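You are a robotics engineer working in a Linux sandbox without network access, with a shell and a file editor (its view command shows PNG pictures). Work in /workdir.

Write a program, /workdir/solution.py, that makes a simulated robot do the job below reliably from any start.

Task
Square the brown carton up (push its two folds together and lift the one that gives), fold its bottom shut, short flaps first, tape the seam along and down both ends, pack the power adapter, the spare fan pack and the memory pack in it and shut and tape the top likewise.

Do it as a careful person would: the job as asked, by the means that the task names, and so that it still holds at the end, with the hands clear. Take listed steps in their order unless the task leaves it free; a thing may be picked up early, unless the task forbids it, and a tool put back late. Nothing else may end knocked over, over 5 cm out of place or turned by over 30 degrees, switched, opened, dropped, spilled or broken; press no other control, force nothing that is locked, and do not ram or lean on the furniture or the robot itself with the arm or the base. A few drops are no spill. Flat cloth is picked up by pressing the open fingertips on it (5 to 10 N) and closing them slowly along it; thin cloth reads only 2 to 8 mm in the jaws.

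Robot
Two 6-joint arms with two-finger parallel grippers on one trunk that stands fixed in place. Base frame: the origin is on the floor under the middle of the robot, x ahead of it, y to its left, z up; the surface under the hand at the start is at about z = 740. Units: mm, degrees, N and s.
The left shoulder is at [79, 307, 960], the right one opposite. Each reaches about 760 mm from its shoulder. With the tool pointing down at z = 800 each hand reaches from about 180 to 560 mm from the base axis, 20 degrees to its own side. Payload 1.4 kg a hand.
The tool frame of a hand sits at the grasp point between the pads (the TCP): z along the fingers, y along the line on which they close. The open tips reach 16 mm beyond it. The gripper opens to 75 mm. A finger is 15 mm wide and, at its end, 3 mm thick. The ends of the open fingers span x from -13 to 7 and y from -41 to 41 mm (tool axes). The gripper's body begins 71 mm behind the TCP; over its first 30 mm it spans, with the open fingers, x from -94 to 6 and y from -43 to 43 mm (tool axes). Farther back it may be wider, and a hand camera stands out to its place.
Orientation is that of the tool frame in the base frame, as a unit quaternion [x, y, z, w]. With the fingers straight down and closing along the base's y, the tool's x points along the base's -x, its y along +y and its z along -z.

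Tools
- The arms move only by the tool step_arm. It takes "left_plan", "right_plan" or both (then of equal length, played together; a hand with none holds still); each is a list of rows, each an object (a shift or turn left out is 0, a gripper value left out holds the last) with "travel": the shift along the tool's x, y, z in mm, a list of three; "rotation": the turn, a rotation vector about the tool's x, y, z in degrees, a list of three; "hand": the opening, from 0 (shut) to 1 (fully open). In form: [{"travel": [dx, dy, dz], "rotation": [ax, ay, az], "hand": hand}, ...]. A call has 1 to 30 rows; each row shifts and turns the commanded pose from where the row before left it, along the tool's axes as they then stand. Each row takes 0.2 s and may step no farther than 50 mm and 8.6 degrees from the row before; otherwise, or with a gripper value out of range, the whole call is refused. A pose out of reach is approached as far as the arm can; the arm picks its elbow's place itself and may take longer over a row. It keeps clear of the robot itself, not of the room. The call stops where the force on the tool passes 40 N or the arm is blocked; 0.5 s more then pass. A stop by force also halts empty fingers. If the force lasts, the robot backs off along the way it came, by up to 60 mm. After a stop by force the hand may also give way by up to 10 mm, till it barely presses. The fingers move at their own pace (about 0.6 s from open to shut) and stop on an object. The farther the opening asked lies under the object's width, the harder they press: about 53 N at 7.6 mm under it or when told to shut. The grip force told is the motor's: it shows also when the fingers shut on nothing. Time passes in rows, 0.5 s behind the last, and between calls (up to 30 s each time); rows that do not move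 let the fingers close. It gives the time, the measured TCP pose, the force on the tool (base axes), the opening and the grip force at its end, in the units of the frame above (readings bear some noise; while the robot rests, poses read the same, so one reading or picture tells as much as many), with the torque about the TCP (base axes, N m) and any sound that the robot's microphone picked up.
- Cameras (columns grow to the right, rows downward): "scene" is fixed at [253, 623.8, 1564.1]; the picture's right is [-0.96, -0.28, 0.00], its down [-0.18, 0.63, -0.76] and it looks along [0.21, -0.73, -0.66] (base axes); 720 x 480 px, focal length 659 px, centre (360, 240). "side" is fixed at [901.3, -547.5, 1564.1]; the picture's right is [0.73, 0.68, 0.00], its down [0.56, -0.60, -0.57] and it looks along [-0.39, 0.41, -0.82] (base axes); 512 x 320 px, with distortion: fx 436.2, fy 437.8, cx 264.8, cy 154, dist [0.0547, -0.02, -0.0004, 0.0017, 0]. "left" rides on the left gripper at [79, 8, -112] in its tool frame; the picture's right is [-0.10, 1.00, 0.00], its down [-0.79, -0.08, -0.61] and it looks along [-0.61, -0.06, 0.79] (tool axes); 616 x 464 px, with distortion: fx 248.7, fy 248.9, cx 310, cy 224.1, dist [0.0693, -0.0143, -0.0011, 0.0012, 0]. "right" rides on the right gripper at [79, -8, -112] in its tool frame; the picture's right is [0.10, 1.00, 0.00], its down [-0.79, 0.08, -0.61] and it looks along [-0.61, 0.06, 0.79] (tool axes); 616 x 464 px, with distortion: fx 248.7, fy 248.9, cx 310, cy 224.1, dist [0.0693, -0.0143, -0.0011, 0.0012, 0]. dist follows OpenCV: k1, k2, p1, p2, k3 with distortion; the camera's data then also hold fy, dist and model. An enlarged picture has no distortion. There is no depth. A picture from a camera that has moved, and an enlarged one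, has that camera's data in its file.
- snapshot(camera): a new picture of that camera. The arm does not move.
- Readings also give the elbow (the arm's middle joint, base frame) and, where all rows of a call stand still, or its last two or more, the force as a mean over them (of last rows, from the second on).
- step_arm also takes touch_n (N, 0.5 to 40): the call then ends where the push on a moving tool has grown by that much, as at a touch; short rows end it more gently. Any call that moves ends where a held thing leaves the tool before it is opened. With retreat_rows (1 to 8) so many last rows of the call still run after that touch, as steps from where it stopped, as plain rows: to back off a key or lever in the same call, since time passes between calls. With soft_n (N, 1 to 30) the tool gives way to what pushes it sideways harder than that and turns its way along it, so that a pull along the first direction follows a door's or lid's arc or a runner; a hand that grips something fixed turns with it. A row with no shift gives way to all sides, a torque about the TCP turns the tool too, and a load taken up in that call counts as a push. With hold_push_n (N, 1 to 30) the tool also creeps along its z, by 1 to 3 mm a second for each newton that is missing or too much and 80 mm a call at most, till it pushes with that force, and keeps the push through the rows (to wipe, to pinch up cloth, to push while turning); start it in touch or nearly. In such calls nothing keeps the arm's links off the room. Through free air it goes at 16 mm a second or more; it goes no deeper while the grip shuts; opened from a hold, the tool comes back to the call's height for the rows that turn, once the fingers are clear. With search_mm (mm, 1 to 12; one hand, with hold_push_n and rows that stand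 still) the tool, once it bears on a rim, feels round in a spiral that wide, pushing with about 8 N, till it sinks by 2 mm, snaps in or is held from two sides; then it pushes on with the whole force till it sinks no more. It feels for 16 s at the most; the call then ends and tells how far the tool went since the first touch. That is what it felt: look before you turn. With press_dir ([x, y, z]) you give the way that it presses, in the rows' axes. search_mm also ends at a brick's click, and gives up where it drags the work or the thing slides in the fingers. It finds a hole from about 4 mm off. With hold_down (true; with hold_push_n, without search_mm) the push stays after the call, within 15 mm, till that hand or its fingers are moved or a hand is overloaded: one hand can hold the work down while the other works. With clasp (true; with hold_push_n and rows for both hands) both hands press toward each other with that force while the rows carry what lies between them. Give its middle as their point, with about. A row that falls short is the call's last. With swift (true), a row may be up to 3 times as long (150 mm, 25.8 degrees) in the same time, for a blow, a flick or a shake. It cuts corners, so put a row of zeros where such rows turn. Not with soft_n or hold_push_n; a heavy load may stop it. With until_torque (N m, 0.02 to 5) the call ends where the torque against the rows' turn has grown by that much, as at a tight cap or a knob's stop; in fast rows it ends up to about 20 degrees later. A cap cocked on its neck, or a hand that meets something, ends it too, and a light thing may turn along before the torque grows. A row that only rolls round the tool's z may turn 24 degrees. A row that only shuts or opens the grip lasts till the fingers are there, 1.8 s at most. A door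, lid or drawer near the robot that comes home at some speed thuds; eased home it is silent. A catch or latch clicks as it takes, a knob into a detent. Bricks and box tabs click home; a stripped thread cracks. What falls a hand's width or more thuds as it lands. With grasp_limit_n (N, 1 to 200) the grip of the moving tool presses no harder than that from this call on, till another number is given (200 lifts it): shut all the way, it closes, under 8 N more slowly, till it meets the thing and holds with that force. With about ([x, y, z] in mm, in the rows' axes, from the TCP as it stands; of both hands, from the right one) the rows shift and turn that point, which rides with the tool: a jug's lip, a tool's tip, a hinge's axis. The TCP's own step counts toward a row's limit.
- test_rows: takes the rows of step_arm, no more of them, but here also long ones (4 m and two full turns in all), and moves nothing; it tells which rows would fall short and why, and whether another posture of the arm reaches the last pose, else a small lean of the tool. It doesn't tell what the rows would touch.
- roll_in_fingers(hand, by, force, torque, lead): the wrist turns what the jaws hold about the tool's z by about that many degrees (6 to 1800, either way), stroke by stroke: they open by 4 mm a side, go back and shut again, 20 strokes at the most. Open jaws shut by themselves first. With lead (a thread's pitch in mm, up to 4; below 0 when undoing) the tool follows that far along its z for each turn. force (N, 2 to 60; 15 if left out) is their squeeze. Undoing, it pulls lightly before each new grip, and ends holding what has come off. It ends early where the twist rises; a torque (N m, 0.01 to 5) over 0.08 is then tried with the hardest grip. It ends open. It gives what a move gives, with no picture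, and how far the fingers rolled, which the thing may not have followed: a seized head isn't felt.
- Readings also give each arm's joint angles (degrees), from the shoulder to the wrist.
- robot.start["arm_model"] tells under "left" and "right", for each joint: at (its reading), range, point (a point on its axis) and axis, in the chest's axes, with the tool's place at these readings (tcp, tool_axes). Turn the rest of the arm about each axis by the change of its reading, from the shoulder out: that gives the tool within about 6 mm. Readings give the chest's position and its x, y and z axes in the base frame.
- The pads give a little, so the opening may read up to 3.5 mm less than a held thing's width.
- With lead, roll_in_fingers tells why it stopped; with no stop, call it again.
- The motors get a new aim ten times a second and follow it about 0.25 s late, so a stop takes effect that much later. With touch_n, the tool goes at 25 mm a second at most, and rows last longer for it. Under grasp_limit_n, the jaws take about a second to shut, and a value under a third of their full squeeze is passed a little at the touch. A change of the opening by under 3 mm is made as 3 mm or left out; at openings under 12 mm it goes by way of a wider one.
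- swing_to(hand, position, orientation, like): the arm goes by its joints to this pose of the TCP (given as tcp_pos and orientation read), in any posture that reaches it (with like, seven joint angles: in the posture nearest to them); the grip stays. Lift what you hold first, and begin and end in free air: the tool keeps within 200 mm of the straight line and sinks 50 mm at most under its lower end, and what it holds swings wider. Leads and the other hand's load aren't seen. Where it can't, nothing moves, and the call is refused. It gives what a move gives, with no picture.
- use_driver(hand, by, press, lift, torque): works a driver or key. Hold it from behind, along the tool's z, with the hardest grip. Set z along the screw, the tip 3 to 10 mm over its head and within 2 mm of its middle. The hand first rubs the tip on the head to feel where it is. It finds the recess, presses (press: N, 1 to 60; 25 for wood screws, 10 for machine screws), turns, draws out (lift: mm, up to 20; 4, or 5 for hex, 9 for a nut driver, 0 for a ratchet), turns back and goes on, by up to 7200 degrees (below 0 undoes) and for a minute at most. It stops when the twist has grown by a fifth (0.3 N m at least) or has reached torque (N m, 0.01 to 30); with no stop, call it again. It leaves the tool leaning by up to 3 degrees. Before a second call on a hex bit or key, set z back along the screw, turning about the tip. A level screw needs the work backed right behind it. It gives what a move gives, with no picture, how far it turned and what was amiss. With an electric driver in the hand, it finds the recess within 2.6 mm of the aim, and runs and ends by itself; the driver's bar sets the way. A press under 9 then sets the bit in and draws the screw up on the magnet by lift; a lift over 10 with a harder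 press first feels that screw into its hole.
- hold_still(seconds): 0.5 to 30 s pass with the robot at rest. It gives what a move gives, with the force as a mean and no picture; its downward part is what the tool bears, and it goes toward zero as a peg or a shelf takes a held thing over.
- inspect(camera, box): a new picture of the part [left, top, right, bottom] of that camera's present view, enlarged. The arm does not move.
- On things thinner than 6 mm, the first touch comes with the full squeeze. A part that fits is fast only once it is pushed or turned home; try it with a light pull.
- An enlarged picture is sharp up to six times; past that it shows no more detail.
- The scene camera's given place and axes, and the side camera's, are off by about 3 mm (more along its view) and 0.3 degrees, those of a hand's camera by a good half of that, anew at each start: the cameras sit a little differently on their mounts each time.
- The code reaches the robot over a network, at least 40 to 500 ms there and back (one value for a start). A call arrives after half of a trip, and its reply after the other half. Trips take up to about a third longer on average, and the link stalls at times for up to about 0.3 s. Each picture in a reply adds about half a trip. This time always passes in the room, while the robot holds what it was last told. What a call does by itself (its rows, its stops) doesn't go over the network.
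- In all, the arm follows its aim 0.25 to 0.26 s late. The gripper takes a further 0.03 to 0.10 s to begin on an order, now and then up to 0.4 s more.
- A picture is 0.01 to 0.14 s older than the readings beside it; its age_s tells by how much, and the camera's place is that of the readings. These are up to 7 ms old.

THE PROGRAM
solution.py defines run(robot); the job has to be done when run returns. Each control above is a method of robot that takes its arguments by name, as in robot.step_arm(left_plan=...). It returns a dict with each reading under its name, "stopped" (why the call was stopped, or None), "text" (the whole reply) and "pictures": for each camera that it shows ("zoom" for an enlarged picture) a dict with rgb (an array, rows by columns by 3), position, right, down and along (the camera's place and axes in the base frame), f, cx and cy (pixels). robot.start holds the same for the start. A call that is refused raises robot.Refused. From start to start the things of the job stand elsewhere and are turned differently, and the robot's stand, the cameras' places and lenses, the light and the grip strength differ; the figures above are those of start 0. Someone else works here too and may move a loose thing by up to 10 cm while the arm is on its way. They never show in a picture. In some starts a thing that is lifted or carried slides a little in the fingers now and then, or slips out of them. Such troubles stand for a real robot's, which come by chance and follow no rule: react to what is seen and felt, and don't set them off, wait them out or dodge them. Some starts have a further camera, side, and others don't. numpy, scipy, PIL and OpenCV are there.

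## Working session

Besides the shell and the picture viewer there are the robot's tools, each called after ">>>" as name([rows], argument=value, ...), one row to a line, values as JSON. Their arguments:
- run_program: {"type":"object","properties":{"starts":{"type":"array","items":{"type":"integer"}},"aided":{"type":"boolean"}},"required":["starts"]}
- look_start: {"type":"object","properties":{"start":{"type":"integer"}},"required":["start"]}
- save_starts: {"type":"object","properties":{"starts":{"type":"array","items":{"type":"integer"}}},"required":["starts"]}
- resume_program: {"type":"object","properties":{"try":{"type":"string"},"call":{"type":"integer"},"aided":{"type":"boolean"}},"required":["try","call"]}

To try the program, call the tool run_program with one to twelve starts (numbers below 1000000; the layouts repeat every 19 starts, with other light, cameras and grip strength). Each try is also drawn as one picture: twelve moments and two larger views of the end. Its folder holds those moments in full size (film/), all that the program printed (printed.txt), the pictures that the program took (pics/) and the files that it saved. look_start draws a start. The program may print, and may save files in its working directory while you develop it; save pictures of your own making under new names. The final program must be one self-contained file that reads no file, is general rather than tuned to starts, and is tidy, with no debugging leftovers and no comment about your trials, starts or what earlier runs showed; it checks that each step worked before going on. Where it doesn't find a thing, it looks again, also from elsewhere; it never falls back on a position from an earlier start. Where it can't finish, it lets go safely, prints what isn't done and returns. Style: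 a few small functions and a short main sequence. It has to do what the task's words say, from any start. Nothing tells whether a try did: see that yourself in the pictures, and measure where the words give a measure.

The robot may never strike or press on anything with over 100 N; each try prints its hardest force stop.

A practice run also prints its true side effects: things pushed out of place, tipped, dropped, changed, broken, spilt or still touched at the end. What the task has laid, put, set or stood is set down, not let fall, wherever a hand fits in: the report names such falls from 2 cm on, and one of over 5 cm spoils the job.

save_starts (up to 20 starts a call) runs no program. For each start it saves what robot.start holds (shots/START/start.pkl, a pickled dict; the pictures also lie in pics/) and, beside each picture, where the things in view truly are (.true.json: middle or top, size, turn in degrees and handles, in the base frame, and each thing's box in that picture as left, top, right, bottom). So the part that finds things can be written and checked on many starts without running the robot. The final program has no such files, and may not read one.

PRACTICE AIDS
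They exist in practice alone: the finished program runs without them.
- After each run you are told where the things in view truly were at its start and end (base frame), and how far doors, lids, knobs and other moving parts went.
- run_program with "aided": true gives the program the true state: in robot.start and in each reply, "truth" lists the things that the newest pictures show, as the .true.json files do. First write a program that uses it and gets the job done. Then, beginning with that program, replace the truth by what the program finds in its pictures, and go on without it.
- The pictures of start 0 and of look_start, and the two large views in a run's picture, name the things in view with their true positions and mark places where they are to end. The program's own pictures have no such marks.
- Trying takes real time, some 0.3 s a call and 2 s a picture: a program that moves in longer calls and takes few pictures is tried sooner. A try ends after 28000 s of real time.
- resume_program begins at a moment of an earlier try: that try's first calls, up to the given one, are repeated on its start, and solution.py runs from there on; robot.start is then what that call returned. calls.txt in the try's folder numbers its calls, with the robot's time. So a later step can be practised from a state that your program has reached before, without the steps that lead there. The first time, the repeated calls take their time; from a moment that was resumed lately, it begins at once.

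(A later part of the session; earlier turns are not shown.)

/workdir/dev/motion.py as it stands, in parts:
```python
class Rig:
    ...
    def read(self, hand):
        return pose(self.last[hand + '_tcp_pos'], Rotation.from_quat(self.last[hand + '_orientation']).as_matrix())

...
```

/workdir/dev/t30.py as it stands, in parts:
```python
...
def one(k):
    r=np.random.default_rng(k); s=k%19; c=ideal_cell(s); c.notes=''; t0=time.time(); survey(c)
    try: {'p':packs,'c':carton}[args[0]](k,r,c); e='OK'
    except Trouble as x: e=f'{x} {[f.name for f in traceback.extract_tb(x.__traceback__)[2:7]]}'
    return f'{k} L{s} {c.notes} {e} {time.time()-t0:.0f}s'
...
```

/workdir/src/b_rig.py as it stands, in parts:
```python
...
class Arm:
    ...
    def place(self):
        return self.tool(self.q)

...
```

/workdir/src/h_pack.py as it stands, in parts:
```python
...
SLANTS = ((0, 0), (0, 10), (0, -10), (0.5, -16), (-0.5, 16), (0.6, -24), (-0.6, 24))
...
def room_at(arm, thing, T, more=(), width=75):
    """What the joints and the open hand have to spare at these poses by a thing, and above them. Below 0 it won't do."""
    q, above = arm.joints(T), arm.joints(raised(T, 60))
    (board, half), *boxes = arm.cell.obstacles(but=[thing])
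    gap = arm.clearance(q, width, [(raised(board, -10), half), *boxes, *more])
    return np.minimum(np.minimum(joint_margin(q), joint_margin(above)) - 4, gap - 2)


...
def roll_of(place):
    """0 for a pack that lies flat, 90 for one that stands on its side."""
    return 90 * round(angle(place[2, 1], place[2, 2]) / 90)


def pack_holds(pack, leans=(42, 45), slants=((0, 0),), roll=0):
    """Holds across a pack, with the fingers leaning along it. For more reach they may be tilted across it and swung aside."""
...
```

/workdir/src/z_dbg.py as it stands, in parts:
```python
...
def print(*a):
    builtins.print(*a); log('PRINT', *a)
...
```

```bash
cd /workdir && cat src/c_vision.py
```

```text
# ---------------------------------------------------------------- pictures

class SceneCamera:
    name, SPREAD, PLAY = 'scene', (3, 3, 4, 0.3, 0.3, 0.3), np.full(6, 0.03)

    def __init__(self):
        self.errors = np.zeros(6)

    def correct(self, change):
        self.errors = self.errors + change

    @staticmethod
    def camera(given, errors):
        return nudged(given, errors)


class View:
    """A picture without lens distortion, and which of its pixels are free of the robot and of other things."""

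    def __init__(self, eye, picture):
        axes = np.column_stack([picture['right'], picture['down'], picture['along']])
        self.eye, self.given = eye, pose(picture['position'], Rotation.from_matrix(axes).as_matrix())
        self.place = eye.camera(self.given, eye.errors)
        self.f = np.array([picture['f'], picture.get('fy', picture['f'])], float)
        self.centre = np.array([picture['cx'], picture['cy']]) - 0.5
        height, width = picture['rgb'].shape[:2]
        K = np.array([[self.f[0], 0, self.centre[0]], [0, self.f[1], self.centre[1]], [0, 0, 1]])
        u, v = cv2.initUndistortRectifyMap(K, np.array(picture.get('dist', np.zeros(5))), None, K, (width, height), cv2.CV_32FC1)
        self.rgb = cv2.GaussianBlur(cv2.remap(picture['rgb'].astype(np.float32), u, v, cv2.INTER_LINEAR), (0, 0), 0.7)
        self.inside = ((u > 1) & (v > 1) & (u < width - 2) & (v < height - 2)).astype(np.float32)
        self.free, self.ground = self.inside.copy(), np.median(self.rgb, (0, 1))

    def pixels(self, local):
        return local[..., :2] / np.maximum(local[..., 2:], 5.0) * self.f + self.centre

    def project(self, points):
        return self.pixels(apply(inv(self.place), points))

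    def hide(self, corners, spread):
        """Mark what a convex thing covers as not seen."""
        local = apply(inv(self.place), corners)
        if local[:, 2].max() > 20:
            hull = cv2.convexHull(np.clip(self.pixels(local), -5000, 5000).astype(np.int32))
            cv2.fillConvexPoly(self.free, hull, 0)
            cv2.polylines(self.free, [hull], True, 0, 2 * spread + 1)

    def hide_arm(self, arm):
        for part in hand_parts(arm.name, arm.width)[:3 if arm is self.eye else 4]:
            self.hide(apply(arm.place, part), 5)
        frames = link_frames(arm.name, arm.q)
        spine = [mount(arm.name), *(apply(frames[k], p) for k, p in ((0, (0, 0, 0)), (1, (0, 0, 0)), (1, (-60, 0, 0)), (2, (0, 0, 0)),
                                                                     (3, (0, 0, 0)), (5, (-44, 0, -135))))]
        for a, b in zip(spine, spine[1:]):
            for middle in apply(inv(self.place), np.linspace(a, b, 8)):
                if middle[2] > 40 and arm is not self.eye:
                    cv2.circle(self.free, np.int32(self.pixels(middle)).tolist(), int(58 * self.f[0] / middle[2]), 0, -1)
        if arm is self.eye:
            self.free[int(self.centre[1] + 0.3 * self.f[1]):] = 0

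    def tint(self):
        """Logarithms of red, green and blue against the board's."""
        return np.moveaxis(np.log((self.rgb + 8) / (self.ground + 8)).astype(np.float32), -1, 0)


def sample(image, pixels):
    flat = np.asarray(pixels, np.float32).reshape(-1, pixels.shape[-2], 2)
    return cv2.remap(image, flat[..., 0], flat[..., 1], cv2.INTER_LINEAR).reshape(pixels.shape[:-1] + image.shape[2:])


def commonest(colours):
    logs = np.log(colours + 8)
    logs -= 0.8 * logs.mean(1, keepdims=True)
    alike = cdist(logs, logs) < 0.06
    return np.median(colours[alike[alike.sum(1).argmax()]], 0)


def ramp(value, low, high):
    return np.clip((value - low) / (high - low), 0, 1).astype(np.float32)


# Each of these gives how much each pixel looks like a part of the thing, and how much like that thing alone.

def carton_colours(view):
    r, _, b = np.moveaxis(view.rgb, -1, 0)
    brown = ramp((r - b) / (r + b + 12), -0.04, 0.3)
    return brown, brown


def gun_colours(view):
    r, g, _ = np.moveaxis(view.rgb, -1, 0)
    return carton_colours(view)[0], ramp((r - g) / (r + g + 12), 0.17, 0.3)


def board_colours(view):
    _, g, b = view.tint()
    grey = ramp(b + 3 * (b - g), -0.8, 0.25)
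    return grey, 0.25 * grey


def black_colours(view):
    r, g, b = view.tint()
    dark = ramp(-np.maximum(np.maximum(r, g), b), 0.15, 1.0)
    return dark, dark


def printed_colours(view, ink):
    r, g, b = view.tint()
    return np.maximum(ink, np.maximum(ramp(r + g + b, 0.2, 1.4), ramp(r - b, 0.04, 0.25))), ink


def blue_colours(view):
    r, g, b = view.tint()
    return printed_colours(view, ramp(np.minimum(b - r, 2.5 * (b - g)), 0.1, 0.6))


def green_colours(view):
    r, g, b = view.tint()
    return printed_colours(view, ramp(np.minimum(g - r, g - b), 0.05, 0.3))


def outline(view, parts, outlined=None, spacing=3.5):
    """Points on the outline of convex parts (corners in the camera's frame), as shares between two corners, with outward normals.

    Parts after the first outlined ones only hide these."""
    hulls, ends, shares, normals, first = [], [np.zeros((0, 2), int)], [np.zeros(0)], [np.zeros((0, 2))], 0
    for corners in parts:
        if corners[:, 2].min() > 15:
            pixels = view.pixels(corners)
            order = cv2.convexHull(pixels.astype(np.float32), returnPoints=False)[:, 0]
            sides = np.roll(pixels[order], -1, 0) - pixels[order]
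            lengths = np.linalg.norm(sides, axis=1) + 1e-9
            outward = sides[:, ::-1] * (1, -1) / lengths[:, None]
            run = np.r_[0, np.cumsum(np.minimum(lengths, 600))]
            at = np.arange(spacing / 2, run[-1], spacing)
            k = np.searchsorted(run, at) - 1
            hulls.append((outward, (pixels[order] * outward).sum(1), first + len(corners)))
            ends.append(first + np.c_[order[k], np.roll(order, -1)[k]])
            shares.append((at - run[k]) / np.diff(run)[k])
            normals.append(outward[k])
        first += len(corners)
    ends, shares, normals = np.vstack(ends), np.concatenate(shares)[:, None], np.vstack(normals)
    pixels = outline_pixels(view, parts, ends, shares)
    keep = (pixels > 2).all(1) & (pixels < np.array(view.free.shape[::-1]) - 3).all(1) & (ends[:, 0] < sum(map(len, parts[:outlined])))
    for (outward, limits, last), out in itertools.product(hulls, (0.3, 2.0, 5.0)):
        keep &= ((pixels + out * normals) @ outward.T - limits).max(1) > 0.6 * (ends[:, 0] >= last)
    return ends[keep], shares[keep], normals[keep]


def outline_pixels(view, parts, ends, shares):
    corners = np.vstack(parts)
    return view.pixels(corners[ends[:, 0]] * (1 - shares) + corners[ends[:, 1]] * shares)


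def edges_near(view, likeness, pixels, normals, reach):
    """Along each normal: how far off the thing's edge is, and how clear it is (below 0 where it is hidden)."""
    steps = np.arange(-reach - 4, reach + 4.1, 0.5)
    lines = pixels[:, None] + steps[:, None] * normals[:, None]
    kernel = np.r_[np.linspace(0.5, 1, 8), 0, -np.linspace(1, 0.5, 8)][None] / 6
    drop = cv2.filter2D(sample(likeness, lines), -1, kernel)[:, 8:-8]
    clear = cv2.erode(sample(view.free, lines), np.ones((1, 13)))[:, 8:-8] > 0.99
    steps = steps[8:-8]
    peaks = clear & (drop >= np.roll(drop, 1, 1)) & (drop >= np.roll(drop, -1, 1))
    peaks[:, [0, -1]] = False
    score = np.where(peaks, drop * (1 - 0.5 * (steps / reach) ** 2), 0)
    best = np.clip(score.argmax(1), 1, len(steps) - 2)
    a, b, c = (drop[np.arange(len(best)), best + k] for k in (-1, 0, 1))
    offset = steps[best] + np.clip(0.25 * (a - c) / np.minimum(a - 2 * b + c, -1e-6), -0.25, 0.25)
    return offset, np.where(clear[:, len(steps) // 2], np.where(score.max(1) > 0, b, 0), -1)


Fit = collections.namedtuple('Fit', 'change covariance share count')


def fit_outline(view, thing, shape, expected):
    """Find the change x, of expected covariance, at which the parts shape(x) match the picture."""
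    likeness, prior, x = thing.colours(view)[0], inv(expected), np.zeros(len(expected))
    for reach in (28, 22, 16, 12, 9, 6, 4, 4):
        parts = shape(x)
        ends, shares, normals = outline(view, parts, thing.outlined)
        if len(ends) < 8:
            return Fit(x, expected, 0.0, 0)
        pixels = outline_pixels(view, parts, ends, shares)
        J = np.column_stack([((outline_pixels(view, shape(x + 0.05 * e), ends, shares) - pixels) * normals).sum(1) / 0.05
                             for e in np.eye(len(x))])
        offset, clearness = edges_near(view, likeness, pixels, normals, reach)
        trust, step = ramp(clearness, 0.1, 0.4), np.zeros(len(x))
        for scale in reach * np.array([0.6, 0.4, 0.3, 0.2, 0.2]):
            miss = offset - J @ step
            weight = trust / (1 + (miss / scale) ** 2) ** 2 / (1.3 + 0.35 * reach) ** 2
            information = J.T @ (J * weight[:, None]) + prior
            step = np.linalg.solve(information, J.T @ (weight * offset) - prior @ x)
        x = x + step
    count = int(((np.abs(miss) < 2.0) & (trust > 0.3)).sum())
    return Fit(x, inv(information), count / max((clearness >= 0).sum(), 1), count)


def likely_places(view, thing, middle, values, reach, cell_size=4):
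    """The best few places for a thing: its outline is slid over the picture as that falls on the level of its middle."""
    likeness, mark = thing.colours(view)
    steps = np.arange(-reach - thing.radius - 30, reach + thing.radius + 30, cell_size)
    grid = middle[:3, 3] + np.stack(np.broadcast_arrays(steps[None], steps[:, None], 0), -1)
    pixels = view.project(grid)
    free = sample(view.free, pixels) * (apply(inv(view.place), grid)[..., 2] > 30)
    evidence, marked = ((sample(image, pixels) * free).astype(np.float32) for image in (likeness - 0.5, mark))
    distance = np.linalg.norm(grid - middle[:3, 3], axis=-1)
    allowed = thing.cell.on_board(grid, -130 if thing.fallen else -30) & (distance < reach)
    turns, scores = [nudged(middle, np.r_[np.zeros(5), yaw]) for yaw in thing.yaws], []
    for T in turns:
        stamp = np.zeros((int(2 * thing.radius + 120) // cell_size | 1,) * 2, np.float32)
        for part in thing.parts(values)[:thing.outlined]:
            rays = apply(T, part) - view.place[:3, 3]
            shadow = view.place[:3, 3] + rays * (middle[2, 3] - view.place[2, 3]) / np.minimum(rays[:, 2:], -20) - middle[:3, 3]
            cv2.fillConvexPoly(stamp, cv2.convexHull(np.int32(np.round(shadow[:, :2] / cell_size + len(stamp) // 2))), 1)
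        areas = stamp, stamp - cv2.erode(stamp, np.ones((7, 7))), cv2.dilate(stamp, np.ones((7, 7))) - stamp
        whole, inner, outer = (area / max(area.sum(), 1) for area in areas)
        edged, filled = cv2.filter2D(evidence, -1, inner - outer, borderType=0), cv2.filter2D(marked, -1, whole, borderType=0)
        scores.append(np.where(allowed & (filled > 0.08), edged + filled - 0.03 * distance / reach, -1))
    scores, places = np.array(scores), []
    while len(places) < 4 and scores.max() > 0.15:
        k, row, column = np.unravel_index(scores.argmax(), scores.shape)
        places.append(pose(grid[row, column], turns[k][:3, :3]))
        scores[max(k - 1, 0):k + 2, max(row - 6, 0):row + 7, max(column - 6, 0):column + 7] = -1
    return places


# ---------------------------------------------------------------- the things

TOP = 748.0
FOUND = np.array([20, 20, 0.7, 0.4, 0.4, 10])
ROLLER = np.array([141.5, -50.5, 0])
LYING = np.array([[0, 0, -1.0], [1, 0, 0], [0, -1, 0]])


def lying_at(thing, x, y, yaw=0.0, tilt=np.eye(3)):
    """The pose of a thing that rests on the board."""
    return flat_pose(x, y, TOP - (np.vstack(thing.parts()) @ tilt[2]).min(), yaw) @ pose(R=tilt)


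class Thing:
    """A thing with the corners of its convex parts in its own frame. Its place is None while it is not known.

    Its guesses are other pairs of place and values that it may have, till a view tells them apart."""

    outlined, RESTS = None, [np.eye(3), rot(X, 90)]

    def __init__(self, cell, name, colours, shape, yaws, weight=0.0, middle=(0, 0, 0)):
        self.cell, self.name, self.colours, self.shape, self.yaws = cell, name, colours, shape, yaws
        self.weight, self.middle = weight, middle
        self.place, self.values, self.guesses, self.fallen = None, np.zeros(0), [], False

    def parts(self, values=None):
        return self.shape

    def skin(self, values=None):
        return np.vstack([part[::len(part) // 20 * 2 + 1] for part in self.parts(values)])

    @property
    def radius(self):
        return np.linalg.norm(self.skin(), axis=1).max()

    def box(self):
        return box_around(self.place, self.skin())

    def matches(self, fit):
        return fit.share > {self.cell.board: 0.55, self.cell.gun: 0.63}.get(self, 0.7) and fit.count > 22

    def offset(self, place, values):
        """How far a guess lies from what is believed."""
        return cdist(apply(place, self.skin(values)), apply(self.place, self.skin())).min(1).max()

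    def expect(self, spread, *guesses):
        (self.place, self.values), *self.guesses = guesses
        self.cell.belief.reset(self, spread)

    def fall(self, place):
        """It may have come to rest in any of its ways, or lean on something."""
        self.expect((20, 20, 7, 11, 11, 10), *[(lying_at(self, *place[:2, 3], heading(place), R), self.values) for R in self.RESTS])

    def correct(self, change):
        if self.place is not None:
            self.place, self.values = nudged(self.place, change), self.values + change[6:]


class Gun(Thing):
    """Its x runs from the handle to the nose and its z along the reel's hub. Its parts are reel, roller, handle and the plate under them,
    which only hides the others."""

    outlined = 3
    RESTS = [rot(Y, pitch) @ rot(X, roll) for pitch, roll in ((0, 0), (0, 180), (-21, -90), (-6, 90), (-12, -50), (-12, -130), (18, 0), (18, 180))]

    def __init__(self, cell):
        handle = np.vstack([block((-152, -29, -13), (-23, -7, 14)), block((-152, -26, -16), (-23, -10, 17))])
        plate = np.array([(x, y, z) for x, y in ((-40, -40), (-40, 14), (72, 14), (150, -50), (143, -60)) for z in (-29, -27)])
        shape = [drum(36, 9, 54, -24, 26), drum(*ROLLER[:2], 12, -24, 24, 8), handle, plate]
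        super().__init__(cell, 'tape gun', gun_colours, shape, range(0, 360, 12), 5.2, (20, -5, -3))


class Carton(Thing):
    """Its values are the skew (0 when square) and the angles of the flaps: left, right, front, back at +Z, then at -Z."""

    def __init__(self, cell):
        super().__init__(cell, 'carton', carton_colours, None, range(-36, 37, 6))
        self.values = np.r_[88.0, np.zeros(8)]

    @property
    def lies(self):
        return abs(self.place[2, 2]) < 0.5

    @property
    def floored(self):
        """Whether the flaps at -Z are shut."""
        return min(self.values[7:]) > 60

    @property
    def depth(self):
        return 47 if self.floored else 121

    def fall(self, place):
        """It may stand or lie now, and be skewed."""
        x, y, yaw, skews = *place[:2, 3], heading(place), (0,) if self.floored else (3, 20, 45, 88)
        guesses = [(flat_pose(x, y, TOP + self.depth, yaw), skew) for skew in skews[:2]]
        guesses += [(flat_pose(x, y, TOP + 3.5 + 75 * cos(skew), yaw - 90) @ pose(R=LYING), skew) for skew in skews]
        self.expect(np.r_[20, 20, 3, 1, 1, 10, 8, np.full(8, 5.0)], *[(T, np.r_[skew, self.values[1:]]) for T, skew in guesses])

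    def parts(self, values=None):
        skew, *flaps = self.values if values is None else values
        across, parts = np.array([sin(skew), cos(skew), 0]), []
        for k, (middle, way, length, height) in enumerate(((110 * X, across, 75, 41.5), (-110 * X, -across, 75, 41.5),
                                                           (75 * across, -X, 110, 45.5), (-75 * across, X, 110, 45.5))):
            out = np.array([way[1], -way[0], 0])
            middle = middle + 1.75 * out
            parts.append(middle + CORNERS @ np.array([length * way, 1.75 * out, height * Z]))
            for up, fold in ((Z, flaps[k]), (-Z, flaps[k + 4])):
                along, face = cos(fold) * up - sin(fold) * out, cos(fold) * out + sin(fold) * up
                parts.append(middle + height * up + 38 * along + CORNERS @ np.array([(length - 2) * way, 1.75 * face, 38 * along]))
        return parts


class Belief:
    """A Kalman filter over the errors of arms and cameras and the places of things."""

    def __init__(self):
        self.spans, self.covariance = {}, np.zeros((0, 0))

    def reset(self, item, spread):
        if item not in self.spans:
            self.spans[item] = len(self.covariance) + np.arange(len(spread))
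            self.covariance = np.pad(self.covariance, (0, len(spread)))
        self.covariance[self.spans[item]] = self.covariance[:, self.spans[item]] = 0
        self.loosen(item, spread)

    def loosen(self, item, spread):
        span = self.spans[item][:len(spread)]
        self.covariance[span, span] += np.square(spread)

    def link(self, view, thing, place):
        """How a thing's look in a picture hangs on all that is estimated, and the covariance to expect of that look."""
        eye = view.eye
        J = np.column_stack([nudge_between(place, view.place @ inv(eye.camera(view.given, eye.errors + 0.01 * e)) @ place) / 0.01
                             for e in np.eye(len(eye.errors))])
        A = np.zeros((len(self.spans[thing]), len(self.covariance)))
        A[:, self.spans[thing]], A[:6, self.spans[eye]] = np.eye(len(A)), J
        expected = A @ self.covariance @ A.T + 1e-4 * np.eye(len(A))
        expected[:6, :6] += J * eye.PLAY ** 2 @ J.T
        return A, expected

    def fit(self, view, thing, place, values):
        def shape(x):
            T = inv(view.place) @ nudged(place, x)
            return [apply(T, part) for part in thing.parts(values + x[6:])]
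        return fit_outline(view, thing, shape, self.link(view, thing, place)[1])

    def best_fits(self, view, thing, guesses):
        """Fit, place and values of each guess that suits a view about as well as the best match, in the order given.

        A view that shows little of the thing rules out little."""
        fits = [(self.fit(view, thing, *guess), *guess) for guess in guesses]
        scores = [fit.share ** 3 * fit.count for fit, *_ in fits]
        best = max([score for (fit, *_), score in zip(fits, scores) if thing.matches(fit)], default=math.inf)
        return [fit for fit, score in zip(fits, scores) if score > np.clip(best - 8, 0.5 * best, 0.85 * best)]

    def update(self, view, thing, fit):
        A, expected = self.link(view, thing, thing.place)
        gain = self.covariance @ A.T @ inv(expected)
        self.covariance -= gain @ (expected - fit.covariance) @ gain.T
        for item, span in self.spans.items():
            item.correct(gain[span] @ fit.change)
        view.place = view.eye.camera(view.given, view.eye.errors)
```

```bash
cd /workdir && cat src/f_square.py src/f_turn.py src/g_flaps.py
```

```text
# ---------------------------------------------------------------- squaring the carton and standing it up

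def touch(arm, frame, R, point, force=(0, 0, 0)):
    """The aim with which the finger tips push with a force at a point. The tool's axes R, point and force are in a frame."""
    return arm.pushing(arm.eased(frame @ tip_at(point, R)), frame[:3, :3] @ force, (0, 0, 12))


def under(carton):
    """Level frame on the board under the middle of the wall on which the carton lies; y runs to the left along that wall."""
    skew = carton.values[0]
    x, y, _ = apply(carton.place, (75 * sin(skew), 75 * cos(skew), 0))
    return flat_pose(x, y, TOP, heading(carton.place) - 90)


def expect_skews(carton, wall, *skews):
    guesses = [(wall @ pose((0, 0, 3.5), LYING) @ pose((-75 * sin(s), -75 * cos(s), 0)), np.r_[s, np.zeros(8)]) for s in skews]
    carton.expect(np.r_[8, 12, 3, 0.4, 0.4, 4, 8, np.full(8, 2.0)], *guesses)


def at_left_fold(arm, wall, opened, force=0.0, off=0.0, lift=0.0):
    """The left finger at its fold. With its tip on the board, it first leans so as to meet the fold at the height of the crease."""
    lean = np.interp(opened, (35, 80), (33, 43))
    return touch(arm, wall, aim((0.22, -sin(lean), -cos(lean)), -X), (-5, 112.5 + off, 1.5 + lift), (0, -0.75 * force, -min(3 + 0.35 * force, 9)))


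def at_right_fold(arm, wall, lean, opened, force=0.0, off=0.0, lift=0.0):
    """The right finger's flank at its fold, when the wall below that fold has risen by this angle.

    Near square the finger leans over the fold and presses down too, so that the carton does not slide when the left one leaves."""
    lean, depth = np.interp(opened, (50, 85), (lean, -35)), np.interp(opened, (2, 45), (8.5, 15))
    slope, down = max(opened, 90 - lean, 90), np.interp(opened, (2, 5, 70, 90, 105, 130), (2, 0, 0, 7, 7, 4)) * (force > 0)
    point = np.array([-5, -110 - 150 * cos(opened), 3.5 + 150 * sin(opened) + lift])
    point += depth * np.array([0, cos(slope), -sin(slope)]) - (4 + off) * np.array([0, sin(slope), cos(slope)])
    return touch(arm, wall, aim((0.15, sin(lean), -cos(lean)), -X), point, (0, force, -down))


def push_folds(cell, lean, force):
    """The left finger stands at the left fold; the right one pushes the right fold toward it and lifts it as it gives.

    As the creases spring back, it goes on well past square."""
    left, right, carton = cell.left, cell.right, cell.carton
    start = np.clip(90 - carton.values[0], 2, 90)
    approach(carton, 0, lambda: {left: at_left_fold(left, under(carton), start, 0, 20, 70),
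                                 right: at_right_fold(right, under(carton), lean, start, 0, 20, 70)})
    wall = under(carton)
    expect_skews(carton, wall, 0, 15, 30, 55, 88)

    def push(*stages, off=0, lift=0):
        cell.move({left: [at_left_fold(left, wall, *stage, off, lift) for stage in stages],
                   right: [at_right_fold(right, wall, lean, *stage, off, lift) for stage in stages]}, step=8, turn=4)
    push((start, 0), off=14)
    if start < 20:
        push((start, 4), (start, 9), *[(max(a, start), force) for a in (5, 12, 24)], (35, 0.7 * force), (45, 0.4 * force))
        if np.linalg.norm(left.tip - right.tip) > 360:
            push((20, 6), (2, 5), (2, 0))
            push((2, 0), off=15, lift=60)
            return
    push(*[(a, 3) for a in np.linspace(max(start, 55), 94, 5)])
    left.move(at_left_fold(left, wall, 94, 0, 8, 8), at_left_fold(left, wall, 94, 0, 150, 130), step=20)
    right.move(*[at_right_fold(right, wall, lean, a, 2.5) for a in np.linspace(100, 138, 6)], step=8)
    right.stay(15)
    right.move(*[at_right_fold(right, wall, lean, a) for a in np.linspace(138, 80, 8)], step=8)
    right.move(at_right_fold(right, wall, lean, 80, 0, 20, 60))


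def station(cell):
    """Where the carton is to stand while it is shut and taped: on the board and within easy reach of both hands."""
    x, y, _ = cell.board.place[:3, 3]
    ahead, aside = max(min(x - 350, 22), x - 470), np.clip(-290 - y, 0, 45)
    return flat_pose(400 + ahead, -130 + 0.55 * ahead - aside, TOP + cell.carton.depth, 133)


def flap_grip(arm, carton, goal):
    """The easiest hold on the upper flap of the lying carton, the hand's place before that flap, and its place once it has bent it up."""
    def grip(slant, bend):
        hold, hinge = tip_at((0, -76.7, 88), aim(-cos(slant) * Z - sin(slant) * X, X - Z)), pose((0, -76.7, 45.5))
        bent = carton.place @ hinge @ pose(R=rot(X, bend)) @ inv(hinge) @ hold
        return hold, pose(carton.place[:3, :3] @ (45, 0, 72) - 10 * Z) @ bent, bent

    def ease(grip):
        hold, before, bent = grip
        way = [before, bent, between(raised(bent, 80), raised(goal @ hold, 50), 0.5), goal @ hold]
        return min(joint_margin(arm.joints(np.array(way))).min(), 12) - 0.3 * angle(-bent[2, 2], 1) - 0.1 * abs(angle(-hold[0, 2], -hold[2, 2]) - 52)
    return max((grip(slant, bend) for slant in range(20, 71, 8) for bend in (20, 27, 35, 45)), key=ease)


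def stand_up(cell):
    """Lift the carton by its upper flap and stand it at the station with that flap's end upward."""
    arm, carton, goal = cell.left, cell.carton, station(cell)
    approach(carton, 60, lambda: {arm: flap_grip(arm, carton, goal)[1]})
    hold, before, bent = flap_grip(arm, carton, goal)
    arm.move(raised(bent, -15), step=12)
    arm.move(bent, width=0, step=4, grasp_limit_n=40)
    arm.stay(4)
    if not 1.5 < arm.width < 7:
        arm.stay(4, 60)
        arm.move(before, step=15)
        raise Trouble('the flap is not gripped')
    arm.carry(carton, hold)
    hanging = bent @ inv(hold)
    hanging[2, 3] = goal[2, 3] + 74
    arm.move(*[between(hanging, raised(goal, 60), t) @ hold for t in np.linspace(0, 1, 5)], step=12, turn=4)
    check_hold(arm)
    set_down(arm, goal)


def set_down(arm, place):
    """Stand the carton level and without pressing on it, which would skew it."""
    carton, T = arm.held, place @ arm.hold
    arm.move(raised(T, 30), step=12, turn=4)
    arm.move(raised(T, 4), step=5)
    carton.fall(place)
    arm.carry(None)
    arm.stay(4, 40)
    arm.move(pose(place[:3, :3] @ (45, 0, 72)) @ T, step=15)


def look_over(cell):
    """Measure the carton anew, from the side that shows its skew if it lies."""
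    return find(cell.left, cell.carton, *((340, (1, -0.4, -1), 0.7 * SURE) if cell.carton.lies else (380, (0.5, -0.6, -1))))


def set_up(cell):
    carton, pushes = cell.carton, iter(((3, 22), (0, 24), (3, 24), (6, 25), (-3, 26), (3, 27), (8, 27), (0, 27)))
    while carton.lies:
        push = next(pushes, None)
        if push is None:
            raise Trouble('the carton does not stay square and stand')
        if carton.values[0] < 3:
            stand_up(cell)
        else:
            push_folds(cell, *push)
            rest(cell.right)
        look_over(cell)


# ---------------------------------------------------------------- sliding and turning the carton between two finger tips

FINGER_AXES = {'left': aim((-1, 0, -1), Y) @ rot(Z, 15), 'right': rot(X, -55) @ aim((sin(34), 0, -cos(34)), Y) @ rot(Z, 160)}


def footing(T):
    """Level frame on the board under a pose."""
    return flat_pose(*T[:2, 3], TOP, heading(T))


def finger_axes(arm, way):
    """The lean of a finger, round the line between both tips, that leaves its arm most room along a way."""
    R = rot(X, (0, 10, -10, 20, -20, 30, 40)) @ FINGER_AXES[arm.name]
    q = arm.joints(np.array([T @ tip_at(SIDE[arm.name] * gap * X, R) for T in way for gap in (114, 145)]))
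    gaps = arm.clearance(q, 0, arm.cell.obstacles(but=[arm.cell.carton])).min(0)
    return R[(np.minimum(joint_margin(q).min(0), 12) + 2 * np.minimum(gaps, 20)).argmax()]


def clasp(cell, way, outcome):
    """Clasp the carton's ends between the corners of two finger tips, on which it can swing, and move it.

    way() gives the poses for the point midway between the tips; outcome() the carton's place and values to expect."""
    carton, axes = cell.carton, {arm: finger_axes(arm, way()) for arm in cell.arms.values()}

    def tips(*stages):
        return {arm: [touch(arm, T, R, SIDE[arm.name] * gap * X, (-SIDE[arm.name] * force, 0, force / 16)) for T, gap, force in stages]
                for arm, R in axes.items()}
    approach(carton, 0, lambda: {arm: T for arm, (T,) in tips((raised(way()[0], 25), 148, 0)).items()})
    first, *_, last = poses = way()
    carton.expect(np.r_[10, 15, 0.7, 0.6, 0.6, 5, 2, np.full(8, 4.0)], outcome(), (carton.place, carton.values))
    cell.move(tips((first, 135, 0), (first, 114, 0), *[(T, 114, 8) for T in poses]), step=6)
    cell.move(tips((raised(last, 2), 114, 0), (raised(last, 10), 140, 0), (raised(last, 60), 148, 0)), step=8)
    rest(cell.right)


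def recentre(cell):
    """Slide the carton back to the station if it has strayed."""
    carton, goal = cell.carton, footing(station(cell))
    stray = inv(goal) @ footing(carton.place)
    if np.linalg.norm(stray[:2, 3]) > 35 or abs(heading(stray)) > 7:
        clasp(cell, lambda: [raised(between(footing(carton.place), goal, t), 78 if carton.floored else 98) for t in np.linspace(0, 1, 4)],
              lambda: (station(cell), carton.values))
        look_over(cell)
        rest(cell.left)


def tip_over(cell):
    """Lift the carton near its front wall, so that it swings round, and lay it on its back wall."""
    carton, goal = cell.carton, footing(station(cell)) @ flat_pose(-5, -10, 0, -22)

    def way():
        lift = [footing(carton.place) @ pose((0, y, height)) for y, height in ((55, 103), (55, 118), (48, 135), (35, 155), (20, 180))]
        return lift + [raised(goal, height) for height in (175, 131)]
    clasp(cell, way, lambda: (goal @ pose((0, -18, 78.5), rot(X, -90)), np.r_[-carton.values[0], carton.values[[5, 6, 8, 7, 1, 2, 4, 3]]]))


def turn_over(cell):
    carton = cell.carton
    for _ in range(5):
        look_over(cell)
        if carton.lies:
            stand_up(cell)
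        elif carton.floored:
            return
        else:
            tip_over(cell)
    raise Trouble('the carton does not turn over')


# ---------------------------------------------------------------- shutting the flaps

STAGES = ((0, 0, 0, 0), (30, 0, 0, 0), (92, 0, 0, 0), (92, 42, 0, 0), (92, 85, 50, 0), (92, 85, 50, 50), (90, 90, 90, 90))


def at(arm, R, point, force=(0, 0, 0)):
    """As touch, in the carton's frame."""
    carton = arm.cell.carton
    return touch(arm, carton.place, R, point + X * point[1] * sin(carton.values[0]), force)


def expect_flaps(carton, *choices):
    """The angles of the upper flaps are near one of these sets, else as they were, else at any stage of their folding."""
    guesses = [(carton.place, np.r_[carton.values[0], flaps, carton.values[5:]]) for flaps in (*choices, carton.values[1:5], *STAGES)]
    carton.expect(np.r_[6, 6, 0.7, 0.6, 0.6, 3, 3, np.full(4, 10.0), np.full(4, 2.0)], *guesses)


def wedge(arm, R, out, fold, along, slope=41, inset=22, lean=22):
    """The aim that holds a flap at an angle by a steep push on its edge, which does not shift the light carton.

    out is the way that the flap's wall faces; slope is that of the finger's flank, inset how far the tip lies past the edge."""
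    hinge, spring = (111.75 * out + 41.5 * Z, 240) if out[0] else (76.7 * out + 45.5 * Z, 420)
    flank, lean = max(fold, slope), np.clip(90 - fold, 0, lean)
    point = hinge + 76 * (Z * cos(fold) - out * sin(fold)) + along * np.abs(np.cross(out, Z))
    point += inset * (out * sin(flank) - Z * cos(flank)) + 4 * (out * cos(flank) + Z * sin(flank))
    force = spring * np.clip(0.4 + fold / 25, 0, 1) / ((76 if fold < slope else 76 - inset) * max(sin(fold + lean), 0.3))
    return at(arm, R, point, -force * (out * sin(lean) + Z * cos(lean)))


def fold_short(cell, out):
    arm, R = cell.right, aim(0.47 * out + (0, -0.05, -1), Y)
    approach(cell.carton, 0, lambda: {arm: at(arm, R, 130 * out + (0, 15, 165))})
    arm.move(at(arm, R, 132 * out + (0, 15, 105)), step=15)
    arm.move(*[wedge(arm, R, out, fold, 15) for fold in np.arange(0, 91, 7.5)], step=8)
    arm.move(wedge(arm, R, out, 70, 15), at(arm, R, 100 * out + (0, 15, 100)), at(arm, R, 105 * out + (0, 15, 160)), step=15)


def crease_left_flap(cell):
    """Push the left flap down into the carton and pinch it against its wall, so that it springs back no further than level."""
    arm, carton, R = cell.right, cell.carton, aim(-Z, Y)
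    entry = 164 - 76 * sin(min(carton.values[1], 32))

    def jaws(x, z, force=0):
        return at(arm, R, (x, 22, z), (0, 0, -force))
    approach(carton, 75, lambda: {arm: jaws(entry, 160)})
    arm.move(jaws(entry, 100), step=15)
    arm.move(jaws(120, 88), jaws(102, 72, 2), jaws(98, 58, 3), jaws(96, 45, 4), jaws(96, 25, 4), step=8)
    if apply(inv(carton.place), arm.tip)[2] < 36:
        arm.move(jaws(96, 5, 4), step=8)
        for width in (45, 10):
            arm.move(*[jaws(116 - width / 2, 3, 4)] * 4, step=4, width=width, grasp_limit_n=30)
        arm.move(*[jaws(96, 10)] * 3, step=8, width=75)
        expect_flaps(carton, (92, *carton.values[2:5]))
    arm.move(jaws(96, 50), jaws(100, 155), step=12)


def fold_long(cell, out):
    """The left finger folds a long flap down and stays on it. Returns the poses by which it leaves."""
    arm, R = cell.left, aim(0.45 * out + (-0.8, 0, -0.42), -Z)
    folds = [wedge(arm, R, out, fold, 55, 58, 20, 16) for fold in np.arange(0, 91, 7.5)]
    arm.go(at(arm, R, 97 * out + (65, 0, 165)), 0)
    arm.move(at(arm, R, 99 * out + (55, 0, 125)), step=15)
    arm.move(*folds, step=8)
    return folds[8], at(arm, R, 50 * out + (55, 0, 115)), at(arm, R, 40 * out + (100, 0, 155))


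def fold_long_flaps(cell):
    """While the left finger folds each long flap, the right one holds down the flap that was folded before it."""
    left, right, carton, R = cell.left, cell.right, cell.carton, aim((0, -0.3, -1), Y)
    look_over(cell)
    approach(carton, 0, lambda: {right: at(right, R, (-95, -22, 160))})
    right.move(at(right, R, (-95, -22, 110)), step=15)
    right.move(*[wedge(right, R, -X, fold, -22, 0, 18) for fold in (40, 60, 80, 95)], step=8)
    leaving = fold_long(cell, Y)
    expect_flaps(carton, (90, 85, 50, 50), (90, 85, 50, carton.values[4]))
    right.move(at(right, R, (-60, -22, 70)), at(right, R, (-60, 25, 70)), wedge(right, R, Y, 90, -60, 0, 24), step=10)
    left.move(*leaving, step=10)
    left.move(*fold_long(cell, -Y), step=10)
    right.move(at(right, R, (-60, 38, 75)), at(right, R, (-60, 50, 150)), step=10)


def shut_flaps(cell):
    """Fold the short flaps, then the long ones over them. These stay ajar till they are taped.

    A short flap jams in a skewed carton, but squares it as it springs back."""
    carton = cell.carton
    rest(cell.left)
    expect_flaps(carton)
    for turn in range(12):
        if not glance(carton, cell.scene, cell.right):
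            find(cell.right, carton, 380, (0.3, 0.8, -1))
        skew, left, right, *long = carton.values[:5]
        if min(long) > 38:
            return
        recentre(cell)
        if left < 15 or left < 60 and abs(skew) > 3.5 + turn:
            fold_short(cell, X)
            expect_flaps(carton, (30, right, *long))
        elif left < 80:
            crease_left_flap(cell)
        elif right < 28:
            fold_short(cell, -X)
            expect_flaps(carton, (left, 42, *long))
        else:
            fold_long_flaps(cell)
    raise Trouble('the flaps do not stay folded')
```

```bash
cd /workdir && cat src/i_tape.py; cat /tmp/t30c.txt
```

```text
# ---------------------------------------------------------------- taping

def gun_holds(leans, side):
    return np.array([tip_at((-50, -17.5, -14), aim((sin(a), 0, -cos(a)), side * X)) for a in leans])


WORKING_HOLD = gun_holds([18], 1)
TURNING_HOLDS = np.vstack([gun_holds((25, 15, 33, 40), -1), gun_holds((18, 5, 30), 1)])
ROLLS = np.arange(0, 360, 10)
LAYING_TILTS = [rot(Y, min(21 * sin(roll), 0)) @ rot(X, roll) for roll in (0, -12, 12, -25, 25, -40, 40, -55, -90, -100, 180)]


def rolled_holds(rolls):
    """Holds all round the gun's handle."""
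    holds = np.vstack([gun_holds(range(-50, 61, 10), side) for side in (1, -1)])
    return np.vstack([pose((0, -17.5, 0), rot(X, roll)) @ pose((-8, 17.5, 6)) @ holds for roll in rolls])


def laying(cell, holds):
    """Which of these holds, the earlier the better, can lay the gun on the board with its hub most nearly upward, and where."""
    arm, gun, home = cell.right, cell.gun, cell.gun_home
    x, y, turn = (a.ravel() for a in np.meshgrid((-100, -60, -20), (0, 50, 100), range(-180, 180, 20)))
    for tilt in LAYING_TILTS:
        places = lying_at(gun, home[0, 3] + x, home[1, 3] + y, heading(home) + turn, tilt)
        T = places[:, None] @ holds
        room = np.minimum(joint_margin(arm.joints(np.array([T, backed(T, 60)]))).min(0) - 4, room_round(gun, places)[:, None] - 15)
        if (room > 0).any():
            room[room > 0] = np.minimum(room[room > 0], room_at(arm, gun, T[room > 0], cell.obstacles()[:1], 58))
        if (room > 0).any():
            score = np.minimum(room, 10) - 1000 * (room <= 0) - (np.abs(turn) + 2 * x - y)[:, None] / 20 - np.arange(len(holds)) / 5
            k, best = np.unravel_index(score.argmax(), score.shape)
            return best, places[k]
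    raise Trouble('the tape gun lies where it cannot be gripped')


def right_gun(cell):
    """Take the fallen gun by its handle and roll it toward its proper side. Let go aslant, it sinks down on that side.

    The jaws may meet the handle askew: they turn it till its nearest faces lie between them."""
    arm, gun, grips, seats = cell.right, cell.gun, rolled_holds(ROLLS), rolled_holds(90 * np.round(ROLLS / 90))
    ground = box_around(np.eye(4), block((0, -2000, 0), (2000, 2000, apply(gun.place, np.vstack(gun.parts()))[:, 2].min() - 3)))
    T = gun.place @ grips
    room = np.minimum(room_at(arm, gun, T, [ground, box_around(gun.place, gun.parts()[0])], 58), joint_margin(arm.joints(backed(T, 60))) - 4)
    order = np.argsort(rows_between(grips, seats, 100, 4) - np.minimum(room, 10))
    order = order[room[order] > np.clip(room.max() - 5, -4, 2)][:150]
    best, place = laying(cell, seats[order])
    take(arm, gun, lambda: grips[order[best]], 58, 23, 200, backed)
    arm.carry(gun, seats[order[best]])
    arm.move(raised(arm.aim, 45), step=12)
    arm.go(raised(place @ arm.hold, 50))
    put(arm, place, 70, backed)
    gun.fall(place)


def shift_gun(cell, place):
    """Lay the gun in another place, or as far toward it as the wrist can turn it at one go, or else wherever the hand can."""
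    arm, gun = cell.right, cell.gun
    for share in (1, 0.7, 0.4):
        goal = between(gun.place, place, share)
        if np.minimum(room_at(arm, gun, gun.place @ TURNING_HOLDS), room_at(arm, gun, goal @ TURNING_HOLDS)).max() > 2:
            take(arm, gun, lambda: best_hold(arm, gun, TURNING_HOLDS, gun.place, goal), 55, 23, 200)
            put(arm, goal, 55)
            return
    right_gun(cell)


def handy_place(cell):
    """The nearest place for the gun from which the right hand can take it in the hold for taping."""
    arm, gun, here = cell.right, cell.gun, cell.gun.place
    x, y, turn = (a.ravel() for a in np.meshgrid(np.arange(-120, 31, 15), np.arange(-40, 61, 20), np.arange(0, 91, 6)))
    places = flat_pose(here[0, 3] + x, here[1, 3] + y, here[2, 3], heading(here) + turn)
    skin = apply(places, gun.skin())
    gaps = np.min([box_gap(skin, box).min(-1) for box in cell.obstacles(but=[gun])[1:]], 0)
    room = np.minimum(room_at(arm, gun, places @ WORKING_HOLD[0]), np.max([room_at(arm, gun, places @ hold) for hold in TURNING_HOLDS], 0))
    cost = np.hypot(x, y) + turn + 15 * np.maximum(10 - room, 0) + 5 * np.maximum(60 - gaps, 0) + 500 * ~cell.on_board(places[:, :3, 3], 70)
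    return places[cost.argmin()]


def take_gun(cell):
    arm, gun = cell.right, cell.gun
    if gun.fallen:
        return_gun(cell)
    find(arm, gun, 300)
    if cell.gun_home is None:
        cell.gun_home = gun.place
    if room_at(arm, gun, gun.place @ WORKING_HOLD).max() < 2:
        shift_gun(cell, handy_place(cell))
        find(arm, gun, 300)
    take(arm, gun, lambda: best_hold(arm, gun, WORKING_HOLD, gun.place), 55, 23, 200)
    arm.move(raised(arm.aim, 45), step=12)


def roller_at(arm, point, nose, force=(0, 0, 0)):
    """The aim with which the gun's roller pushes at a point of the carton's frame, with the gun's nose down by an angle."""
    C, R = arm.cell.carton.place, rot(Z, 180) @ rot(Y, nose) @ rot(X, 90)
    return arm.pushing(C @ pose(point - R @ ROLLER, R) @ arm.hold, C[:3, :3] @ force, apply(inv(arm.hold), ROLLER))


def hold_long_flaps(cell):
    """The left fingers straddle the seam near its end and press both long flaps shut. The gun waits by the other end."""
    arm, R = cell.left, aim((-1, 0, -1.2), -Z)
    approach(cell.carton, 72, lambda: {arm: at(arm, R, (70, 0, 145)), cell.right: roller_at(cell.right, (-170, 0, 27 if cell.carton.floored else 5), 96)})
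    if not check_hold(cell.right):
        cell.gun.fallen = True
        raise Trouble('the tape gun has slid in the jaws')
    arm.move(at(arm, R, (68, 0, 95)), at(arm, R, (68, 0, 70), (0, 0, -4)), step=10)
    arm.move(*[at(arm, R, (68, 0, 52), (0, 0, -5))] * 3, step=6, width=42)
    arm.hold_down(16)
    if apply(inv(cell.carton.place), arm.tip)[2] > 59:
        raise Trouble('the long flaps do not shut')


def flattest_nose(arm):
    """The gun goes down the left end as nearly level as the robot's pole lets the wrist behind it."""
    for nose in range(24, 37, 2):
        middles, radii = arm.balls(arm.joints(roller_at(arm, (133, 0, 30), nose)))
        if (box_gap(middles, box_around(np.eye(4), POLE)) - radii).min() > 12:
            break
    return nose


def lay_tape(cell):
    """Roll the tape up the right end, along the seam and down the left end, and cut it there.

    Once the tape sticks, the gun cannot leave before the cut, so it goes on after a stop."""
    left, right, aside = cell.left, cell.right, 0.0
    low, flat = -3 if cell.carton.floored else -18, flattest_nose(right)

    def roll(*legs):
        nonlocal aside
        for x, z, nose, push, press in legs:
            try:
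                right.move(roller_at(right, (x, aside, z), nose, (push, 0, -press)), step=5, turn=3)
            except Trouble:
                if right.held is None:
                    raise
            off = apply(inv(cell.carton.place) @ right.place @ inv(right.hold), ROLLER)[1]
            aside = np.clip(aside - 0.6 * off, -12, 12)
    roll((-150, low, 96, 0, 0), (-136, low, 96, 0, 0), (-123, low, 96, 4, 0), (-123, 18, 96, 5, 0), (-123, 43, 96, 5, 0), (-125, 50, 96, 0, 0),
         (-122, 66, 88, 0, 0), (-104, 66, 80, 0, 0), (-102, 58, 76, 0, 5), (-80, 58, 71, 1, 8), (-55, 58, 66, 1, 8))
    R = aim((-0.62, 0.67, -0.41), -Z)
    left.lift_off(at(left, aim((-1, 0, -1.2), -Z), (100, -20, 90)))
    left.move(at(left, R, (75, -90, 90)), width=0)
    left.move(at(left, R, (55, -58, 70)), at(left, R, (55, -56, 47), (0, 0, -4)), step=10)
    left.hold_down(12)
    roll(*[(x, 58, 60 - x / 10, 1.5, 8) for x in (-25, 5, 35, 65, 95)], (108, 58, 46, 1, 4), (136, 44, 40, 0, 0), (133, 30, flat, 0, 0),
         (122, 30, flat, -4, 0), (122, 10, flat, -4, 0), *[(123, low - 3, nose, -3.5, 0) for nose in (flat, 42, 60)], (160, low, 58, 0, 0))
    left.lift_off(at(left, R, (65, -110, 100)))


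def tape_shows(arm):
    """Whether the tape stands out from the card on this hand's half of the seam and down that end."""
    carton, end, shown = arm.cell.carton, SIDE[arm.name], np.zeros(2, bool)
    spots = np.array([[(end * x, 0, 47.5) for x in (10, 50, 90)], [(end * 113.5, 0, z) for z in (35, 27, 19)]])
    for aside in (0, 0.8, -0.8):
        view = find(arm, carton, 310, carton.place[:3, :3] @ (-1.5 * end, aside, -1), 3 * SURE, (80 * end, 0, 20))
        pixels = np.array([view.project(apply(carton.place, spots + y * Y)) for y in (-42, -9, 9, 42)])
        tints = np.log(sample(view.rgb, pixels) + 8)
        contrast = np.linalg.norm(tints[1] + tints[2] - tints[0] - tints[3], axis=-1) / 2 * sample(view.inside, pixels).min(0)
        log('TAPE', arm.name, ints(100 * contrast.ravel()))
        shown |= np.median(contrast, 1) > 0.13
        if shown.all():
            break
    rest(arm)
    return shown.all() and min(carton.values[3:5]) > 80


def tape(cell):
    left, right, carton = cell.left, cell.right, cell.carton
    for _ in range(3):
        if min(carton.values[3:5]) > 80 and tape_shows(right) and tape_shows(left):
            return
        recentre(cell)
        rest(left)
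        take_gun(cell)
        hold_long_flaps(cell)
        expect_flaps(carton, (90, 90, 90, 90))
        lay_tape(cell)
        rest(left)
        right.move(roller_at(right, (170, 0, 110), 60), step=15, turn=4)
        put_back(right)
    raise Trouble('the tape does not hold')


def return_gun(cell):
    gun = cell.gun
    for _ in range(7):
        find(cell.right, gun, 300)
        if gun.fallen:
            find(cell.right, gun, 300, (0.7, 0.4, -1))
        if gun.place[2, 2] < 0.98 or not cell.on_board(gun.place[:3, 3], 70):
            right_gun(cell)
        elif gun.offset(cell.gun_home, gun.values) > 25:
            shift_gun(cell, cell.gun_home)
        else:
            gun.fallen = False
            return
    raise Trouble('the tape gun is not back in its place')
0 L0 floored1 stray [33.  9. -7.] [l 579,5 r0] OK 13s
1 L1 floored0 stray [21. 27.  6.] OK 9s
```

```bash
cd /workdir && cat > dev/t31.py <<'EOF'
import sys
src=open('/workdir/dev/t30.py').read().split("if __name__")[0]
exec(src)
_sh=shifting_holds; _pk=parking
def shifting_holds(arm,pack):
    h=pack_holds(pack,(8,16,0,24,-8,32,-16,40,-24,46),SLANTS,roll_of(pack.place)); room=room_at(arm,pack,pack.place@h)
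    r=_sh(arm,pack); print('   holds',arm.name,'room max %.1f'%room.max(),'n>0',(room>0).sum(),'kept',len(r)); return r
def parking(arm,pack,holds):
    r=_pk(arm,pack,holds); print('   parking',None if r is None else r[:2,3].round()); return r
for k in args[2:]: print(one(int(k)))
EOF
OMP_NUM_THREADS=1 python3 dev/t31.py p = 17 33 37 52 55 60 2>&1 | awk '!s[$0]++' | head -70; cat /tmp/t30c.txt
```

```text
   holds left room max 13.0 n>0 57 kept 16
   parking [510. 180.]
   holds left room max 25.9 n>0 40 kept 16
   parking None
   holds right room max 24.4 n>0 50 kept 16
17 L17 mem 358,91 y148 r90 in carton 202,-84 gap 42 the memory pack lies where it cannot be gripped ['pack_in', 'stow', 'take', 'take', 'approach'] 21s
   holds left room max 13.0 n>0 113 kept 16
   parking [385. 105.]
   holds left room max 10.4 n>0 31 kept 16
   parking [585.  55.]
   holds left room max 13.0 n>0 56 kept 16
   holds left room max 7.3 n>0 2 kept 2
   holds right room max -22.2 n>0 0 kept 0
33 L14 pow 565,-7 y-156 r90 in carton -9,-161 gap 26 the power adapter lies where it cannot be gripped ['pack_in', 'stow', 'take', 'take', 'approach'] 16s
   holds left room max 13.0 n>0 103 kept 16
   parking [360. 130.]
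   holds left room max 25.9 n>0 29 kept 16
   holds right room max 19.9 n>0 6 kept 6
37 L18 mem 539,92 y12 r90 in carton 92,-222 gap 65 the memory pack lies where it cannot be gripped ['pack_in', 'stow', 'take', 'take', 'approach'] 18s
   holds left room max 25.9 n>0 31 kept 16
   holds right room max 12.9 n>0 6 kept 6
52 L14 mem 505,91 y9 r90 in carton 96,-186 gap 64 the memory pack lies where it cannot be gripped ['pack_in', 'stow', 'take', 'take', 'approach'] 23s
   holds left room max 27.0 n>0 60 kept 16
   holds right room max 19.3 n>0 52 kept 16
55 L17 mem 373,108 y136 r90 in carton 222,-127 gap 75 the memory pack lies where it cannot be gripped ['pack_in', 'stow', 'take', 'take', 'approach'] 20s
   holds left room max 10.7 n>0 61 kept 16
   parking [431. 136.]
   holds left room max 11.4 n>0 15 kept 15
   parking [606. 136.]
   holds left room max 11.9 n>0 45 kept 16
   parking [581. 261.]
   holds left room max 25.4 n>0 53 kept 16
   holds right room max 3.6 n>0 2 kept 2
60 L3 mem 534,103 y-87 r90 in carton 79,-227 gap 110 the memory pack lies where it cannot be gripped ['pack_in', 'stow', 'take', 'take', 'approach'] 21s
0 L0 floored1 stray [33.  9. -7.] [l 579,5 r0] OK 13s
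1 L1 floored0 stray [21. 27.  6.] OK 9s
2 L2 floored1 stray [ 13. -31.  -6.] OK 11s
3 L3 floored1 stray [ 11. -32.   1.] OK 12s
4 L4 floored1 stray [ 79. -12. -21.] OK 12s
5 L5 floored1 stray [-80.  -8. -11.] OK 20s
6 L6 floored0 stray [-23.  25.  -2.] OK 20s
7 L7 floored1 stray [  5. -34.  -4.] OK 15s
8 L8 floored1 stray [-14.  31.   4.] OK 26s
9 L9 floored0 stray [-64. -48.  14.] OK 21s
10 L10 floored1 stray [ 38. -70. -18.] OK 20s
11 L11 floored0 stray [-27. -20.  -7.] OK 16s
12 L12 floored1 stray [13. 32. -4.] OK 16s
13 L13 floored1 stray [ 30. -74. -12.] OK 18s
14 L14 floored0 stray [-23. -76.  18.] OK 20s
15 L15 floored1 stray [-45.  66. -23.] OK 15s
```

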